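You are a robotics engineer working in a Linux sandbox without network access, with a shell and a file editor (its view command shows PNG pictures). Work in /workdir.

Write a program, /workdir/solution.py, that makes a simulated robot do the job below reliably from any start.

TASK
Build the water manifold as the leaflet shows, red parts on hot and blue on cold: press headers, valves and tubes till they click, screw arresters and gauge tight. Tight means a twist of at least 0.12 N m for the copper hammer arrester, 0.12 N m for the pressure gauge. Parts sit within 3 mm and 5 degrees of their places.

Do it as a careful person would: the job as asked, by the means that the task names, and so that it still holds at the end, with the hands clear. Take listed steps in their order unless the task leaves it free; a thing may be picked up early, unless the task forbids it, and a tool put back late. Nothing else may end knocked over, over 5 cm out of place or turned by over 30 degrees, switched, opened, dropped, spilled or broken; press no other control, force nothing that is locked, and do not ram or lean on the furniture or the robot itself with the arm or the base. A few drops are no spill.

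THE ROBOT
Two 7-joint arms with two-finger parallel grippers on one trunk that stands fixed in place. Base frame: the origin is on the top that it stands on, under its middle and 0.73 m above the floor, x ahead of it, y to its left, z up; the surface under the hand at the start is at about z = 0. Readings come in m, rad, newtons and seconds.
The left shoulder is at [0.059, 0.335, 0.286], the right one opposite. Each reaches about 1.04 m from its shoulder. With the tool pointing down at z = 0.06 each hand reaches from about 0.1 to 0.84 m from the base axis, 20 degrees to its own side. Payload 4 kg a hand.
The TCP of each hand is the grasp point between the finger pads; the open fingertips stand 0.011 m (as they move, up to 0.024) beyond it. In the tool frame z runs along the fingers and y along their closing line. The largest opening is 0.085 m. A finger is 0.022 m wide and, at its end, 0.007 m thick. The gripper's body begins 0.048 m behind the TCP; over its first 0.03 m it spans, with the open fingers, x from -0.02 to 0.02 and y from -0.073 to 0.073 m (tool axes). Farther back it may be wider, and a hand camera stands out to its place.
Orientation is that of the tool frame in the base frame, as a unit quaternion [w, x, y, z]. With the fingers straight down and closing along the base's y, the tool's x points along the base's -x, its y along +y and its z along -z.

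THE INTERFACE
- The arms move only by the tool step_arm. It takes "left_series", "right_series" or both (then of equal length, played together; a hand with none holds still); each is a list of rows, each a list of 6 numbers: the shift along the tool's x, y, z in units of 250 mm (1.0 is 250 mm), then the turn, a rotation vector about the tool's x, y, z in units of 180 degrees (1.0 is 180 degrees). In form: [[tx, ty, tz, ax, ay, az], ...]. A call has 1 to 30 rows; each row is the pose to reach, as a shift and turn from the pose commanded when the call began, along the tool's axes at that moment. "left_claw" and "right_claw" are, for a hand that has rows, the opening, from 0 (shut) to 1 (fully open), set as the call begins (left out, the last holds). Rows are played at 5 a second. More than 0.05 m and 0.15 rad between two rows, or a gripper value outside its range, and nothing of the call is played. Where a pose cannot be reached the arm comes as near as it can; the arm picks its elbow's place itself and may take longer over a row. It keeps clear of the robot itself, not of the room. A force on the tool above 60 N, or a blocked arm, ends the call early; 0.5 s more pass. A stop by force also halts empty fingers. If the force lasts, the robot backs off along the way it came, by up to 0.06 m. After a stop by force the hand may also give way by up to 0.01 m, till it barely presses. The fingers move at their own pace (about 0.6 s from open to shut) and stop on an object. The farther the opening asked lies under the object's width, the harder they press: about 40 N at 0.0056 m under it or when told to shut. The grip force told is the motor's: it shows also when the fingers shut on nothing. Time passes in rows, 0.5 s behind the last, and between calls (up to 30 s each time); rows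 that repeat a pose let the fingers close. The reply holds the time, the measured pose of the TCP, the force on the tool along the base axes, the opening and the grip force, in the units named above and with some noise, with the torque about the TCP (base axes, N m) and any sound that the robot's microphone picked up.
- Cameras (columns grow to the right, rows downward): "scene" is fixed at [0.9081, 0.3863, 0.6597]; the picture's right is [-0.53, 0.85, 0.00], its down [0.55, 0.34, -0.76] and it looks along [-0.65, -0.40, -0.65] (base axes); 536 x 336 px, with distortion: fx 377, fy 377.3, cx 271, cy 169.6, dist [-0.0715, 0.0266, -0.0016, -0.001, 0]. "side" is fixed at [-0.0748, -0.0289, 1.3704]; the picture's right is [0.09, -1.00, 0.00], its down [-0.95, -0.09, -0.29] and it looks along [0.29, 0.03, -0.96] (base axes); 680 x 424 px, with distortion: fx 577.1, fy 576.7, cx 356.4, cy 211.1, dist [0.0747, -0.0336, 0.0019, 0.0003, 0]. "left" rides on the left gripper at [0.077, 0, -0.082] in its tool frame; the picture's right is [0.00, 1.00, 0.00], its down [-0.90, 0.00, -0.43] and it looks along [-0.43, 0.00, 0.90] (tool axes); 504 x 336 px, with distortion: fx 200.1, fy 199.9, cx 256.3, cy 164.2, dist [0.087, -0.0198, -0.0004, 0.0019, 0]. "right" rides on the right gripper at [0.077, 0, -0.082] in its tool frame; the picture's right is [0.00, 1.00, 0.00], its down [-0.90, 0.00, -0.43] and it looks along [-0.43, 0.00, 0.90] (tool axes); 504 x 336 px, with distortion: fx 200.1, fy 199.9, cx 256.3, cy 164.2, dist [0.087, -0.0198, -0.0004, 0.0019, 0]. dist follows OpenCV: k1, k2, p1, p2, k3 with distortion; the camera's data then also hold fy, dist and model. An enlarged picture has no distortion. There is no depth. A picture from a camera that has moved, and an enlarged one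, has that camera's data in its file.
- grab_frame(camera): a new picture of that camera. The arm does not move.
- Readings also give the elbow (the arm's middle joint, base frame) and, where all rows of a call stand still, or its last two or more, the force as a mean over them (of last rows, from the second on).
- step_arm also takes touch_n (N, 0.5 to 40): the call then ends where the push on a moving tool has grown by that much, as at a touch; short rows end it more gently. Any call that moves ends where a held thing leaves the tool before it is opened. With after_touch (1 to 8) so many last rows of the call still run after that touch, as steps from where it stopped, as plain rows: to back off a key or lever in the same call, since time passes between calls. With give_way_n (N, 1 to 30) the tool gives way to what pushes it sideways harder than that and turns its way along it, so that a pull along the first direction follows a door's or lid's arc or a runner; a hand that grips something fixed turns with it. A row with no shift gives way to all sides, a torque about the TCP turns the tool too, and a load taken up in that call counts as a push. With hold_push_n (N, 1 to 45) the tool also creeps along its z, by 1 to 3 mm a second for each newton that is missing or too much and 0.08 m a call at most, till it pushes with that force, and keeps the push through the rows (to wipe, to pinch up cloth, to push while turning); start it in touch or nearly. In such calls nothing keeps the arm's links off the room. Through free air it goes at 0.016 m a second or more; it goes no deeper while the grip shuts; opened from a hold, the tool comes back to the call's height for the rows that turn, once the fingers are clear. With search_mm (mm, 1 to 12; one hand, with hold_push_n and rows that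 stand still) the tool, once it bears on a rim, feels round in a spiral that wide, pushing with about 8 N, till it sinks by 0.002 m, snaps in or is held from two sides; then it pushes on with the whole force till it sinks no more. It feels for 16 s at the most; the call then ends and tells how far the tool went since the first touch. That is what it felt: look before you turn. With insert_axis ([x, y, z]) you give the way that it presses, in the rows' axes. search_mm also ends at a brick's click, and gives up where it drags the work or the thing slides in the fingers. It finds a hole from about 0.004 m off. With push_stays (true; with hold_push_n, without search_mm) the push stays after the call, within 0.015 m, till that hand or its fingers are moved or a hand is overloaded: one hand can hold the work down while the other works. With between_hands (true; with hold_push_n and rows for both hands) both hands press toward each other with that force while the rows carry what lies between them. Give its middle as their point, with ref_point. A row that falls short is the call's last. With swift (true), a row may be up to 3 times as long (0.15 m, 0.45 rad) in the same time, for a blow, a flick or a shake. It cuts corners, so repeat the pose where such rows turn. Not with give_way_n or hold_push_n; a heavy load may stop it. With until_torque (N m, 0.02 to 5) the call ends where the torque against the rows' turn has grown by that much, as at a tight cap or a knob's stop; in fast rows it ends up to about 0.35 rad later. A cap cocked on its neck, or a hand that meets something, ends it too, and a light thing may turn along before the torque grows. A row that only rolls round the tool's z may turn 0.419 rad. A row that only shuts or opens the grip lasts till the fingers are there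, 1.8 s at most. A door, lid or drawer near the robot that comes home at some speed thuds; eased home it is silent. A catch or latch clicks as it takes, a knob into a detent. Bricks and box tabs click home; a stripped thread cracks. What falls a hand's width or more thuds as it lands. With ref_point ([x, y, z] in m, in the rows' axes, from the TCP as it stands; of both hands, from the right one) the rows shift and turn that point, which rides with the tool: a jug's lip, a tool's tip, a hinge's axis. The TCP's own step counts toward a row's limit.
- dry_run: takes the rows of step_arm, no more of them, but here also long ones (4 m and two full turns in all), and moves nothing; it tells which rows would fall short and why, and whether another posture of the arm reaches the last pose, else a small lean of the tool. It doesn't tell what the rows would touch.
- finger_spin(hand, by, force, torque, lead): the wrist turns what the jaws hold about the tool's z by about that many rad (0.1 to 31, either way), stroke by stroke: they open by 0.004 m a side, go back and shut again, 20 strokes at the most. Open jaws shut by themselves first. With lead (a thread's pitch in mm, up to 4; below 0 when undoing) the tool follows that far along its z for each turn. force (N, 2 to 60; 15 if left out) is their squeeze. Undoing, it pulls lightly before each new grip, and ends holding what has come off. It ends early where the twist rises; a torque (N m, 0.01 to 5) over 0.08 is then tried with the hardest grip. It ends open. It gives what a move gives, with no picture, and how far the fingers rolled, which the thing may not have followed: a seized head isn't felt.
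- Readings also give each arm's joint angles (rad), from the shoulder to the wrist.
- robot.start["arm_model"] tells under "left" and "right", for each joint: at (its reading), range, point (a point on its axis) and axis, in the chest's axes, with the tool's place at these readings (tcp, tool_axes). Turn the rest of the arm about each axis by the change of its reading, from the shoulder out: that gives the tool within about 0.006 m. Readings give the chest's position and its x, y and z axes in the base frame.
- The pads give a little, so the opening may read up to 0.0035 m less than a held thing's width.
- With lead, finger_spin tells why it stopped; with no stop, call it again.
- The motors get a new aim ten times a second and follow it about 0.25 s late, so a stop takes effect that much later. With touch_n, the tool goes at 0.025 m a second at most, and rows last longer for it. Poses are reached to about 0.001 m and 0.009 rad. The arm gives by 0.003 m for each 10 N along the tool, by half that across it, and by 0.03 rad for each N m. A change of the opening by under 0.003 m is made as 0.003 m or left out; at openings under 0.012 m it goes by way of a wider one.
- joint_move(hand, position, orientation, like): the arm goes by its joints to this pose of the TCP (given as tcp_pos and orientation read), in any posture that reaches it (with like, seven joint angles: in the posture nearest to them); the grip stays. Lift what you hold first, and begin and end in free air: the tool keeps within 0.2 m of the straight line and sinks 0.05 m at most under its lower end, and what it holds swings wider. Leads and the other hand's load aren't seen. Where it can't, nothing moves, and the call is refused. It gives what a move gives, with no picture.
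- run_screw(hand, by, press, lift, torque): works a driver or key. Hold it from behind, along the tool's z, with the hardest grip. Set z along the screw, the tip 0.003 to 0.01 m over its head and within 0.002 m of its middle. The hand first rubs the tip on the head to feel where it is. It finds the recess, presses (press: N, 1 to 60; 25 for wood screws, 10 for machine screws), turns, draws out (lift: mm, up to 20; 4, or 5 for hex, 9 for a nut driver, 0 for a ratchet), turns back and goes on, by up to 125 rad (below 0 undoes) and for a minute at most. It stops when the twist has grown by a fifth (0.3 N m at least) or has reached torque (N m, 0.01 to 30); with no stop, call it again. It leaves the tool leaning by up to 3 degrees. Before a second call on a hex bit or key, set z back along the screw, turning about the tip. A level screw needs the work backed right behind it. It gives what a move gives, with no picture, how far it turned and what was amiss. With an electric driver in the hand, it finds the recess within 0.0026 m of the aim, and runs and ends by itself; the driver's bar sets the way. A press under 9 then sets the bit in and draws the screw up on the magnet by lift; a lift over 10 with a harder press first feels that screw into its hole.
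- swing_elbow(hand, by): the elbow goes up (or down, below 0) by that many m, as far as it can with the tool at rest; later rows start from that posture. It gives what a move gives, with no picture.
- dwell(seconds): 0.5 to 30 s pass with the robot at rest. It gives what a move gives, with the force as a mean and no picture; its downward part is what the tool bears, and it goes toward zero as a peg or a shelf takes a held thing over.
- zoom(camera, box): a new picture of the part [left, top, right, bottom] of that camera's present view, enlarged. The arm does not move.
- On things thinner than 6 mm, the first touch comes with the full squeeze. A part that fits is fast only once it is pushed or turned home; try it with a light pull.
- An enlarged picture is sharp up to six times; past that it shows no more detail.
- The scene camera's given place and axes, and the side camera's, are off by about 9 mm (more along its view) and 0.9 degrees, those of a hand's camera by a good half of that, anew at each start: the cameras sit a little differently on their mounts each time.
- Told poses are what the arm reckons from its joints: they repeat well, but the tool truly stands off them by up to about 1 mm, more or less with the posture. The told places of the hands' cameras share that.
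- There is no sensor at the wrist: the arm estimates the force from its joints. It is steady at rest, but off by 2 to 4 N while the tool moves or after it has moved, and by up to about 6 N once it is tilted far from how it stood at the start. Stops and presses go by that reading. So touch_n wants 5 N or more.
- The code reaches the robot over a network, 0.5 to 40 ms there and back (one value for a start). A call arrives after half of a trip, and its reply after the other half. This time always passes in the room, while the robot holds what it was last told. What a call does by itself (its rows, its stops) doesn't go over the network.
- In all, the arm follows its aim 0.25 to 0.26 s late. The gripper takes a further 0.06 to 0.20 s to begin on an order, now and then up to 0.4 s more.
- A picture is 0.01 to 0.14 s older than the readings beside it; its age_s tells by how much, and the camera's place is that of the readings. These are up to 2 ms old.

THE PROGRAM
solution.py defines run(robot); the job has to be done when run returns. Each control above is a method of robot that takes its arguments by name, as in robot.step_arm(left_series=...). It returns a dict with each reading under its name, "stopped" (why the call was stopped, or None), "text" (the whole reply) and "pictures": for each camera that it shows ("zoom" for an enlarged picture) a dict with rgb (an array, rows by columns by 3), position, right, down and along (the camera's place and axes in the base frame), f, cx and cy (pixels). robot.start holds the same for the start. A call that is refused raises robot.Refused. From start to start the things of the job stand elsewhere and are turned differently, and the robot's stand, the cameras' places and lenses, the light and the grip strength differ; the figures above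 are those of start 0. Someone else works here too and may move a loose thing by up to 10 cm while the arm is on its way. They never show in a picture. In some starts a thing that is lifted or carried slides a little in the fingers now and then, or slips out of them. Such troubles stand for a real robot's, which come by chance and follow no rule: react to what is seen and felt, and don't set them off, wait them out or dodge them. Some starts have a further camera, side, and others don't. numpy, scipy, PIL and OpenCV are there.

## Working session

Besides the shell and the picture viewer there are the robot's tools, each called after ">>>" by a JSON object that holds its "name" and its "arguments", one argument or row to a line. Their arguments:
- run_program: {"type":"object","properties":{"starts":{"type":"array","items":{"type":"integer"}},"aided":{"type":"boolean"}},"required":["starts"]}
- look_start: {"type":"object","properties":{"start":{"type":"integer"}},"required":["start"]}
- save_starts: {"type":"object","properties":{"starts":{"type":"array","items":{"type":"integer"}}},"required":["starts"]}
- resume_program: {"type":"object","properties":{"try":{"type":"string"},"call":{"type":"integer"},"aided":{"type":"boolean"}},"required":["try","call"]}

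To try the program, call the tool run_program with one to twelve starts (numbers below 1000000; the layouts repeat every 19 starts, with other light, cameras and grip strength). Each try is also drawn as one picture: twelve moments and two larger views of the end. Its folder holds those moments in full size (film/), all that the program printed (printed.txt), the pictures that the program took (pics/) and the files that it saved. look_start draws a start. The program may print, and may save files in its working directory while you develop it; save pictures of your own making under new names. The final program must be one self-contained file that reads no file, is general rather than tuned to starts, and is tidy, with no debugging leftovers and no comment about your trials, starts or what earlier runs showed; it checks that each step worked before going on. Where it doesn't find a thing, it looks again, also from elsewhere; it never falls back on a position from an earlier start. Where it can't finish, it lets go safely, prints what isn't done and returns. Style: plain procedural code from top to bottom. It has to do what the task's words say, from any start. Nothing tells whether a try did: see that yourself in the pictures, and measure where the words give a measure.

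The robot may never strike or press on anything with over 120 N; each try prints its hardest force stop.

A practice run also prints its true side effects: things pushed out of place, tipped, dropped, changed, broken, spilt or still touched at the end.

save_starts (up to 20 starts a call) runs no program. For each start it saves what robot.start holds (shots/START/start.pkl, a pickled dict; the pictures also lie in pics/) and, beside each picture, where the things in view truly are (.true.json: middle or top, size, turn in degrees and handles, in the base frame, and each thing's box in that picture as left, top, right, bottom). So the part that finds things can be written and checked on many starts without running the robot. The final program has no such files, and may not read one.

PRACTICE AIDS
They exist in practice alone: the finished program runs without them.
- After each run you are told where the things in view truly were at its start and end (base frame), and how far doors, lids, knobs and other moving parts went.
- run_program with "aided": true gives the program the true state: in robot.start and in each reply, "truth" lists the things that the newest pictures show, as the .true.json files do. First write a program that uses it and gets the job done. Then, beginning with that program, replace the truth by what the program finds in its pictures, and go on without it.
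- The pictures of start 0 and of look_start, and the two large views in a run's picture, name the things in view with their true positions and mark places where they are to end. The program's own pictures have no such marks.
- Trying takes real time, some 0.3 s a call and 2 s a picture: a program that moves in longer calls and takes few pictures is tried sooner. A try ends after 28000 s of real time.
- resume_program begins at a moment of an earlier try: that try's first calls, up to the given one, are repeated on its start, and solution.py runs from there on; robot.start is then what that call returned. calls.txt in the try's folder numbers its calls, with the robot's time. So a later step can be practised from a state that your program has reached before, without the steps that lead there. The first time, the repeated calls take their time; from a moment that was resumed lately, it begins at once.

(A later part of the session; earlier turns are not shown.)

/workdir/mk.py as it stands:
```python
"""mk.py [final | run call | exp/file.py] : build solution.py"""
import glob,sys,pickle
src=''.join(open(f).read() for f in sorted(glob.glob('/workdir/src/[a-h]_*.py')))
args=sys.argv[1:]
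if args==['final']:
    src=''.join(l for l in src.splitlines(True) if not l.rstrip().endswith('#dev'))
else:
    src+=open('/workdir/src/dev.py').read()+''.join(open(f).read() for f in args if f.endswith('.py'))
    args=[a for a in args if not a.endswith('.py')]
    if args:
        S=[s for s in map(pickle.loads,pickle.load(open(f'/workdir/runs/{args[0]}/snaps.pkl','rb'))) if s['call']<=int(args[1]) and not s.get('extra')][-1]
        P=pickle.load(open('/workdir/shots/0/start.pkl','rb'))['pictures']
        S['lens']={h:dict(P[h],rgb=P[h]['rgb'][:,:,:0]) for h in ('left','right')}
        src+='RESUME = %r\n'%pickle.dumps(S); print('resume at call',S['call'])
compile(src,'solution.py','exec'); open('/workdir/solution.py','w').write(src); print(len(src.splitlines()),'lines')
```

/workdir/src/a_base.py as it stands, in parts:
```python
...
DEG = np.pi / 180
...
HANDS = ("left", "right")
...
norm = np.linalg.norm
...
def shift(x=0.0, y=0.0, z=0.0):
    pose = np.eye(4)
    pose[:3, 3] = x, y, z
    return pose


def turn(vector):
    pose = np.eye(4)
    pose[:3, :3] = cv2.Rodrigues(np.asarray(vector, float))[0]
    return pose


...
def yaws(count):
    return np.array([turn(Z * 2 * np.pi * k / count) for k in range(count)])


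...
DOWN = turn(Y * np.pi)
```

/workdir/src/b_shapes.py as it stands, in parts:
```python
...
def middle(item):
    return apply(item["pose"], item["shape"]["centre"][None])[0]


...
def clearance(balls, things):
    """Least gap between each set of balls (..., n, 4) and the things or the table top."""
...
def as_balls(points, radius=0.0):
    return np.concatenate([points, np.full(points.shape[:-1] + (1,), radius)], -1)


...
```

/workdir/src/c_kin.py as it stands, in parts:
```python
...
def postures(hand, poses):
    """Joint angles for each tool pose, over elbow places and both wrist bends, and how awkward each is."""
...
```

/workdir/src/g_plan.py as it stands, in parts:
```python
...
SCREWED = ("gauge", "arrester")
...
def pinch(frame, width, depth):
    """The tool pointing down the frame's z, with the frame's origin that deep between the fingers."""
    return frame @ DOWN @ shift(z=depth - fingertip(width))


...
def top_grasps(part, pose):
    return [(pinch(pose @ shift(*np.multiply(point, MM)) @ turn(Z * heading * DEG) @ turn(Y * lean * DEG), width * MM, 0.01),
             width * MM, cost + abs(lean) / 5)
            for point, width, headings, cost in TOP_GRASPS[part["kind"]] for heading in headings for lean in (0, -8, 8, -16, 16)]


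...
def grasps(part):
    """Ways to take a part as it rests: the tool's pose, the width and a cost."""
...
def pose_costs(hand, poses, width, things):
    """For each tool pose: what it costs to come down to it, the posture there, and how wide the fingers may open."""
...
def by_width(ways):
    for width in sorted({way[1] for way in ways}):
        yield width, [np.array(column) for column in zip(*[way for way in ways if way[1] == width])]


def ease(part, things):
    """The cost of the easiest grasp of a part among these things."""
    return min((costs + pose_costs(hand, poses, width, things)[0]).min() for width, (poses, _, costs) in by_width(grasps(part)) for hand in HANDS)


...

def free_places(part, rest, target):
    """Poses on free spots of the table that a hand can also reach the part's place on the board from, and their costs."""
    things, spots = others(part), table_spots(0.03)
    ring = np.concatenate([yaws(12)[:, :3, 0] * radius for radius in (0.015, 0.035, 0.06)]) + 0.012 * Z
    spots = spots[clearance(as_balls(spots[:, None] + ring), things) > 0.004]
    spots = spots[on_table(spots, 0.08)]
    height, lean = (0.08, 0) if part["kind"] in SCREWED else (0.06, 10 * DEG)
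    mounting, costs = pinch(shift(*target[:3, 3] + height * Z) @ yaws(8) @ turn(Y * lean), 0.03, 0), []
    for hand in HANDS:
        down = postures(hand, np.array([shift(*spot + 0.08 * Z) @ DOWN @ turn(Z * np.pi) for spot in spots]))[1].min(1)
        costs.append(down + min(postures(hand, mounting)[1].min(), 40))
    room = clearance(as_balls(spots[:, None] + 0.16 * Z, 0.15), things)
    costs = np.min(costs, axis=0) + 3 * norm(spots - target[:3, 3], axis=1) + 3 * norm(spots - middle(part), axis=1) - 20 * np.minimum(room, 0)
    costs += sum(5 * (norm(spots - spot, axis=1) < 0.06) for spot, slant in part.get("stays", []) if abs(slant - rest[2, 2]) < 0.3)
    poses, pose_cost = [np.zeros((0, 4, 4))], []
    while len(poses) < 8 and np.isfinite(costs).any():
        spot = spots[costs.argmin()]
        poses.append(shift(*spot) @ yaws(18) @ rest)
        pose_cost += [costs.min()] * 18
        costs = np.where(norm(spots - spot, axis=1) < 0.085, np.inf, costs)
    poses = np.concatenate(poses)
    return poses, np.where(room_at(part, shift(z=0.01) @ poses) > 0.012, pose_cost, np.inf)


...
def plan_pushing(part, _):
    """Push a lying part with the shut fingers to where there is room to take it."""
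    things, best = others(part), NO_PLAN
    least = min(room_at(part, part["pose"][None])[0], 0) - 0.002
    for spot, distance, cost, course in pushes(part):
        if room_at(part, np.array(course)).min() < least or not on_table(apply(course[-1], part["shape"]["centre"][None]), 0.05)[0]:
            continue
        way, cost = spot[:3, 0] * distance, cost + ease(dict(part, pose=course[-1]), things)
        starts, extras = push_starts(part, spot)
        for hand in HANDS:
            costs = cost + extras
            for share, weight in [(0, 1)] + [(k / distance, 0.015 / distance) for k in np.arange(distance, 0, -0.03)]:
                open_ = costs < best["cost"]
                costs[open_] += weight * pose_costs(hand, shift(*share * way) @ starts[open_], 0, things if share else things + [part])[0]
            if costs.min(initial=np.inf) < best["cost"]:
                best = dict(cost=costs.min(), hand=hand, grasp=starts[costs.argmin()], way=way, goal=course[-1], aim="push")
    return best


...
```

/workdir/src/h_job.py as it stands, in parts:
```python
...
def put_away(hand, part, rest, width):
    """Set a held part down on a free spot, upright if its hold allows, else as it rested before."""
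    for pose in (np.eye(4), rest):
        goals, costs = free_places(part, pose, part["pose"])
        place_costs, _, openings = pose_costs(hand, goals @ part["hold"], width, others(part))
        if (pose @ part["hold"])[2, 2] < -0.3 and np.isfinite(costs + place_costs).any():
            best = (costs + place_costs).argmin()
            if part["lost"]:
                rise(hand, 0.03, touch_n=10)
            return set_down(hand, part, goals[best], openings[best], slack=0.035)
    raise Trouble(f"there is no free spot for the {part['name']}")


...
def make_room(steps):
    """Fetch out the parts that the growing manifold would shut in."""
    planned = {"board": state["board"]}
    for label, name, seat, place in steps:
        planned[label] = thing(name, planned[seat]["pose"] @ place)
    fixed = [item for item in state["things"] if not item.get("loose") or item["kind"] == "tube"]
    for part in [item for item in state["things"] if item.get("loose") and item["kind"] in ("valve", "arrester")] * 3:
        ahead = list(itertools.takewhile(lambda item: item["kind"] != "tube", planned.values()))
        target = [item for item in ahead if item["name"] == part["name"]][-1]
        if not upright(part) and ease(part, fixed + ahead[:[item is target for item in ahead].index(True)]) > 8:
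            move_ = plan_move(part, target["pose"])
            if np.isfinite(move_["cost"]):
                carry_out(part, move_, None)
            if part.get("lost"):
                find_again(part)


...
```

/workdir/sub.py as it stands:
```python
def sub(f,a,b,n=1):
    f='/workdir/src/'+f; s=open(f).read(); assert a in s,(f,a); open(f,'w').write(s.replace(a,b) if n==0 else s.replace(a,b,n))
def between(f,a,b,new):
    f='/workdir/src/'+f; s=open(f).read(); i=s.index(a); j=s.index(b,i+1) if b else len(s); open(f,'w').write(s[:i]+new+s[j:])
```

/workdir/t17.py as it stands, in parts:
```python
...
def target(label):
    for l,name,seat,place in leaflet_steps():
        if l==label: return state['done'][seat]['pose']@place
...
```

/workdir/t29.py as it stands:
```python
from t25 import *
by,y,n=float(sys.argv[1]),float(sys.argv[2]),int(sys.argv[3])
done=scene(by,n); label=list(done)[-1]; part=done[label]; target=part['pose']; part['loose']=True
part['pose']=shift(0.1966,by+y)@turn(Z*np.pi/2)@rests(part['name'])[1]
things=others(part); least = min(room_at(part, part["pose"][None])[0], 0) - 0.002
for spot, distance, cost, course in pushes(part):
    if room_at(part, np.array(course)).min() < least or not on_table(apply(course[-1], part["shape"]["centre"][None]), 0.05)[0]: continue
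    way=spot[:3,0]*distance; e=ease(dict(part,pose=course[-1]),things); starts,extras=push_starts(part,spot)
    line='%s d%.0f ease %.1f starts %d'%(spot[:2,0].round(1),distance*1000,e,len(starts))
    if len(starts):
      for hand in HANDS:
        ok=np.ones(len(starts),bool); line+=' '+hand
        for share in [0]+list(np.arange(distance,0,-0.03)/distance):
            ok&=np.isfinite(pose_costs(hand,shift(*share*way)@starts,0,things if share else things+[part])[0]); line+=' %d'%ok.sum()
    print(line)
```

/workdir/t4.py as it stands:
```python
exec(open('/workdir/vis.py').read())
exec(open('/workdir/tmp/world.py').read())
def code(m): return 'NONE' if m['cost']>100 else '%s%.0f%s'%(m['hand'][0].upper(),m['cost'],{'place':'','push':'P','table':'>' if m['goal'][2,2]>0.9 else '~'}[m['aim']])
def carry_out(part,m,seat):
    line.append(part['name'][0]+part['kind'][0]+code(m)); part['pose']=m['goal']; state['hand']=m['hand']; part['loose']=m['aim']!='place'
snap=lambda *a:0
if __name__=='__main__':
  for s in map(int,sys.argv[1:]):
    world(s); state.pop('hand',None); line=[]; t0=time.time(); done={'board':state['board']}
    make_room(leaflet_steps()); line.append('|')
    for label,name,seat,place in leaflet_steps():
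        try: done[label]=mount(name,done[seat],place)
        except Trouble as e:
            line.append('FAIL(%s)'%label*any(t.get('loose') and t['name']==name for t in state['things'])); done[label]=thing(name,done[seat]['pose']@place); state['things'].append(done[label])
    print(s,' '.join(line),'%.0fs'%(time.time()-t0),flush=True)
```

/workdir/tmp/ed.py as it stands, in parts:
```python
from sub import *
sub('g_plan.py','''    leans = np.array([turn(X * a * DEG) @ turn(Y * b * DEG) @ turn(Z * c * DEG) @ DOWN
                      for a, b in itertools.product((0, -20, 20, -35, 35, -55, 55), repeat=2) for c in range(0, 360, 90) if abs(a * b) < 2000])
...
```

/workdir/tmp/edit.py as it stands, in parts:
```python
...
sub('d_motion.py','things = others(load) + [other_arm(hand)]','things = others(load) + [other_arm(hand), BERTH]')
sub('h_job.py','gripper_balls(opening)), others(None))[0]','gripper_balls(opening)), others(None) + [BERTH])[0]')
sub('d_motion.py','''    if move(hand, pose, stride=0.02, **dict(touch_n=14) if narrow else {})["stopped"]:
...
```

```bash
cd /workdir; PYTHONPATH=. python - <<'E'
from sub import *
sub('g_plan.py','''    height, lean = (0.08, 0) if part["kind"] in SCREWED else (0.06, 10 * DEG)
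    mounting, costs = pinch(shift(*target[:3, 3] + height * Z) @ yaws(8) @ turn(Y * lean), 0.03, 0), []
    for hand in HANDS:
        down = postures(hand, np.array([shift(*spot + 0.08 * Z) @ DOWN @ turn(Z * np.pi) for spot in spots]))[1].min(1)
        costs.append(down + min(postures(hand, mounting)[1].min(), 40))
    room = clearance(as_balls(spots[:, None] + 0.16 * Z, 0.15), things)
    costs = np.min(costs, axis=0) + 3 * norm(spots - target[:3, 3], axis=1) + 3 * norm(spots - middle(part), axis=1) - 20 * np.minimum(room, 0)
''','''    ways = [way for way in top_grasps(part, target) if part["kind"] not in SCREWED or way[0][2, 2] < -0.999]
    mounting = np.minimum([ease(ways, things, [hand]) for hand in HANDS], 40)
    above = np.array([shift(*spot + 0.08 * Z) @ DOWN @ turn(Z * np.pi) for spot in spots])
    costs = np.min([postures(hand, above)[1].min(1) + extra for hand, extra in zip(HANDS, mounting - mounting.min() + 1)], axis=0)
    room = clearance(as_balls(spots[:, None] + 0.16 * Z, 0.15), things)
    costs += 3 * norm(spots - target[:3, 3], axis=1) + 3 * norm(spots - middle(part), axis=1) - 20 * np.minimum(room, 0)
''')
sub('g_plan.py','''def ease(part, things):
    """The cost of the easiest grasp of a part among these things."""
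    return min((costs + pose_costs(hand, poses, width, things)[0]).min() for width, (poses, _, costs) in by_width(grasps(part)) for hand in HANDS)
''','''def ease(ways, things, hands=HANDS):
    """The cost of the easiest of the grasps among these things."""
    return min([(costs + pose_costs(hand, poses, width, things)[0]).min() for width, (poses, _, costs) in by_width(ways) for hand in hands], default=np.inf)
''')
sub('g_plan.py','ease(dict(part, pose=course[-1]), things)','ease(grasps(dict(part, pose=course[-1])), things)')
sub('h_job.py','ease(part, fixed +','ease(grasps(part), fixed +')
E
grep -n "ease(" src/*.py t*.py | cut -c1-140; python t31.py 1 10 & python t31.py 2 10 > tmp/b.txt; wait; echo; cat tmp/b.txt
```

```text
src/g_plan.py:120:def ease(ways, things, hands=HANDS):
src/g_plan.py:157:    mounting = np.minimum([ease(ways, things, [hand]) for hand in HANDS], 40)
src/g_plan.py:263:        way, cost = spot[:3, 0] * distance, cost + ease(grasps(dict(part, pose=course[-1])), things)
src/h_job.py:460:        if not upright(part) and ease(grasps(part), fixed + ahead[:[item is target for item in ahead].index(True)]) > 8:
t29.py:8:    way=spot[:3,0]*distance; e=ease(dict(part,pose=course[-1]),things); starts,extras=push_starts(part,spot)
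0.427 hot arrester [431. 373.]L8~ [435. 467.]L3> [435. 467.]L1 {L1} 6s
0.427 hot arrester [111. 579.]L7> [135. 587.]L1 {L1} 1s
0.427 hot arrester [281. 207.]R4> [435. 317.]L2 {L2} 2s
0.427 hot arrester [211. 223.]L4> [435. 227.]L1 {L1} 2s
0.427 hot arrester [306. 197.]L6> [435. 227.]L1 {L1} 2s
0.427 hot arrester [116. 444.]L9~ [135. 587.]L3> [135. 587.]L1 {L1} 3s
0.427 hot arrester [125. 512.]L4> [135. 587.]L1 {L1} 1s
0.427 hot arrester [159. 619.]L7> [135. 587.]L1 {L1} 1s
0.427 hot arrester [415. 242.]L3> [435. 227.]L1 {L1} 3s
0.427 hot arrester [177. 176.]L5> [435. 227.]L1 {L1} 2s

0.427 hot arrester [137. 487.]R4> [435. 497.]L2 {L2} 2s
0.427 hot arrester [175. 160.]R6> [195.  17.]L2 {L2} 2s
0.427 hot arrester [304. 662.]L3> [435. 617.]L1 {L1} 2s
0.427 hot arrester [227. 682.]L3> [135. 587.]L1 {L1} 1s
0.427 hot arrester [378. 191.]L3> [435. 227.]L1 {L1} 3s
0.427 hot arrester [181. 658.]L5> [135. 587.]L1 {L1} 2s
0.427 hot arrester [440. 514.]L4> [435. 497.]L1 {L1} 2s
0.427 hot arrester [275. 662.]L4> [135. 587.]L1 {L1} 1s
0.427 hot arrester [432. 426.]L3> [435. 467.]L1 {L1} 3s
0.427 hot arrester [140. 150.]L4> [285. 197.]L1 {L1} 3s
```

```bash
cd /workdir; PYTHONPATH=. python - <<'E'
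from sub import *
sub('g_plan.py','def free_places(part, rest, target):','def free_places(part, rest, target, hands=HANDS):')
sub('g_plan.py','mounting = np.minimum([ease(ways, things, [hand]) for hand in HANDS], 40)','mounting = np.minimum([ease(ways, things, [hand]) for hand in hands], 40)')
sub('g_plan.py','zip(HANDS, mounting - mounting.min() + 1)','zip(hands, mounting - mounting.min() + 1)')
sub('h_job.py','free_places(part, pose, part["pose"])','free_places(part, pose, part["pose"], [hand])')
E
sed -i 's/e=ease(dict(part,pose=course\[-1\]),things)/e=ease(grasps(dict(part,pose=course[-1])),things)/' t29.py
python t4.py 0 1 2 3 4 5 6 7 8 15 > tmp/a.txt & python t4.py 9 10 11 12 13 14 16 17 18 > tmp/b.txt; wait; cat tmp/a.txt tmp/b.txt
```

```text
Still running in the background as job /tmp/bash_jobs.1000/438542993c11 (pid 14556).
```

```bash
cd /workdir; cat tmp/a.txt tmp/b.txt
```

```text
0 | bhL1 rhL0 ggL0 aaL3> aaL0 aaR5> aaR0 bvR5> bvR1 bvL5> bvL0 bvR5> bvR1 rvR9~ rvR5> rvL1 rvL3> rvL0 rvL4> rvL0 btL0 btL1 btL0 rtR2 rtL1 rtL0 47s
1 | bhL0 rhL1 ggL0 aaR4> aaR0 aaR3> aaR0 bvL9~ bvL4> bvL0 bvL9~ bvL3> bvL0 bvL8~ bvL4> bvL0 rvL4> rvL0 rvL8~ rvL3> rvL0 rvL7~ rvR4> rvR1 btR1 btR0 btL1 rtR2 rtL1 rtL0 68s
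2 | bhR1 rhR0 ggR0 aaR0 aaL7> aaL0 bvR4> bvR1 bvR4> bvR1 bvR5> bvR0 rvR11~ rvR4> rvR1 rvL4> rvL0 rvL3> rvL0 btL0 btL1 btL0 rtR2 rtL1 rtL0 42s
3 | bhL0 rhL1 ggR1 aaR6> aaR0 aaR6> aaR0 bvR5> bvL1 bvL5> bvL0 bvL9~ bvL5> bvL1 rvL10~ rvL3> rvL0 rvR9~ rvR4> rvL1 rvL3> rvL0 btL0 btL0 btL0 rtL3 rtL0 rtL0 56s
4 | bhL0 rhL8> rhL0 ggR1 aaR5> aaR0 aaL4> aaL0 bvR7> bvR0 bvR5> bvR1 bvL9~ bvL2> bvL0 rvL4> rvL0 rvL4> rvR1 rvR11~ rvR4> rvR0 btR1 btR0 btL1 rtR2 rtL1 rtL0 48s
5 | bhL0 rhL5> rhL1 ggL0 aaL8> aaL0 aaL3> aaL0 bvL8~ bvL3> bvL0 bvL8~ bvL4> bvL1 bvR4> bvR1 rvR4> rvR0 rvR8~ rvR3> rvR1 rvR3> rvR1 btR1 btR0 btL1 rtR2 rtL1 rtL0 62s
6 | bhR5 rhR0 ggR0 aaR8~ aaL4> aaL0 aaL4> aaR1 bvR11~ bvR3> bvR0 bvR4> bvL1 bvL9~ bvL4> bvL0 rvL4> rvR1 rvR8~ rvR4> rvL1 rvL3> rvL0 btL0 btL0 btL0 rtL3 rtL0 rtL0 59s
7 | bhL0 rhL0 ggL0 aaL8~ aaL3> aaL0 aaR4> aaR0 bvR6> bvR0 bvR8~ bvR4> bvL1 bvL8~ bvL2> bvL0 rvL5> rvR1 rvL4> rvL0 rvL4> rvL0 btL0 btL1 btL0 rtR2 rtL1 rtL0 53s
8 | bhR3 rhR0 ggR0 aaR3> aaR0 aaL4> aaL0 bvL8~ bvL4> bvL1 bvR5> bvR1 bvR9~ bvR3> bvR1 rvR9~ rvL4> rvL0 rvL5> rvL0 rvR8> rvR1 btR1 btR0 btL1 rtR2 rtL1 rtL0 49s
15 bvL9> | bhL0 rhL6> rhL3 ggR2 aaR6> aaL1 aaL3> aaL1 bvL1 bvL9~ bvL3> bvL1 bvL4> bvL0 rvL9~ rvL6> rvR4 rvL5> rvL2 rvL3> rvL1 btL0 btL0 btL0 rtL1 rtL1 rtL0 37s
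9 aaR13P | bhR0 rhR2 ggR0 aaR4> aaR0 aaR4> aaR0 bvR3> bvR1 bvR8~ bvL4> bvL1 bvL9~ bvL4> bvL0 rvL9~ rvL3> rvL0 rvR9~ rvR3> rvR1 rvR9> rvR0 btR1 btR0 btL1 rtR2 rtL1 rtL0 78s
10 | bhR0 rhR1 ggL12> ggL0 aaL4> aaL0 aaL4> aaL0 bvL9~ bvL8~ bvL3> bvL0 bvL4> bvL0 bvR9~ bvR3> bvR0 rvL4> rvL0 rvR12~ rvR3> rvR1 rvL4> rvL0 btL0 btL1 btL0 rtR2 rtL1 rtL0 59s
11 | bhR0 rhL12P rhR7> rhL2 ggR1 aaL4> aaL0 aaR5> aaL1 bvL9~ bvL4> bvL1 bvL7~ bvR5> bvR1 bvR8~ bvR3> bvR0 rvR9~ rvR4> rvR0 rvR8~ rvR8~ rvR4> rvR0 rvR3> rvR0 btR1 btR0 btL1 rtR2 rtL1 rtL0 96s
12 | bhL0 rhR1 ggR0 aaR3> aaR0 aaL5> aaL0 bvR5> bvL1 bvL4> bvL0 bvL4> bvL0 rvL10~ rvL4> rvL1 rvL8~ rvL4> rvR1 rvL5> rvR1 btR0 btR1 btL1 rtL0 rtL0 rtL0 46s
13 | bhL0 rhL7> rhR2 ggR0 aaR12P aaR5> aaR0 aaL5> aaL0 bvL8> bvL1 bvL4> bvL0 bvL9~ bvL3> bvL1 rvR10~ rvR4> rvR0 rvL5> rvR1  btR0 btR1 btL1 rtL0 rtL0 rtL0 73s
14 | bhL0 rhL3 ggR1 aaR3> aaR0 aaR3> aaR0 bvL5> bvL1 bvL8~ bvL4> bvL1 bvL9~ bvL4> bvL0 rvR5> rvL1 rvL8~ rvL3> rvL0 rvL9~ rvL3> rvL0 btL0 btL1 btL0 rtR2 rtL1 rtL0 62s
16 | bhL0 rhL0 ggL0 aaL3> aaL0 aaL4> aaL1 bvL5> bvL1 bvL9~ bvL4> bvL1 bvL5> bvL1 rvR10~ rvR5> rvL1 rvL9~ rvL3> rvL0 rvL9~ rvL4> rvR1 btR0 btR0 btL1 rtL2 rtL0 rtL0 59s
17 | bhR0 rhR0 ggR0 aaR3> aaL1 aaL5> aaL0 bvL9~ bvL3> bvL0 bvL6> bvL0 bvL4> bvL0 rvR9~ rvR4> rvR0 rvR8~ rvR4> rvR1 rvR8~ rvR3> rvR0 btR1 btR0 btL1 rtR2 rtL1 rtL0 64s
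18 rvR25P rvL11~ | bhL0 rhL10 ggL0 aaR6> aaL1 aaL8~ aaL3> aaL1 bvL9> bvL0 bvL4> bvL1 bvL8~ bvL4> bvL0 rvL9~ rvL5> rvR4 rvL4> rvL2 rvL3> rvL0 btL0 btL0 btL0 rtL1 rtL1 rtL0 51s
```

```bash
cd /workdir; python mk.py final && cp solution.py old/final_e.py && python -m py_compile solution.py && wc -l solution.py; grep -n "#dev\|log(\|snap(\|dump(" solution.py | head; awk 'length>150' solution.py | wc -l; python -m pyflakes solution.py 2>/dev/null | head
```

```text
1868 lines
1868 solution.py
680:    fits = np.log((match + 0.3 * doubt) / (seen + doubt) + 0.03)
4
```

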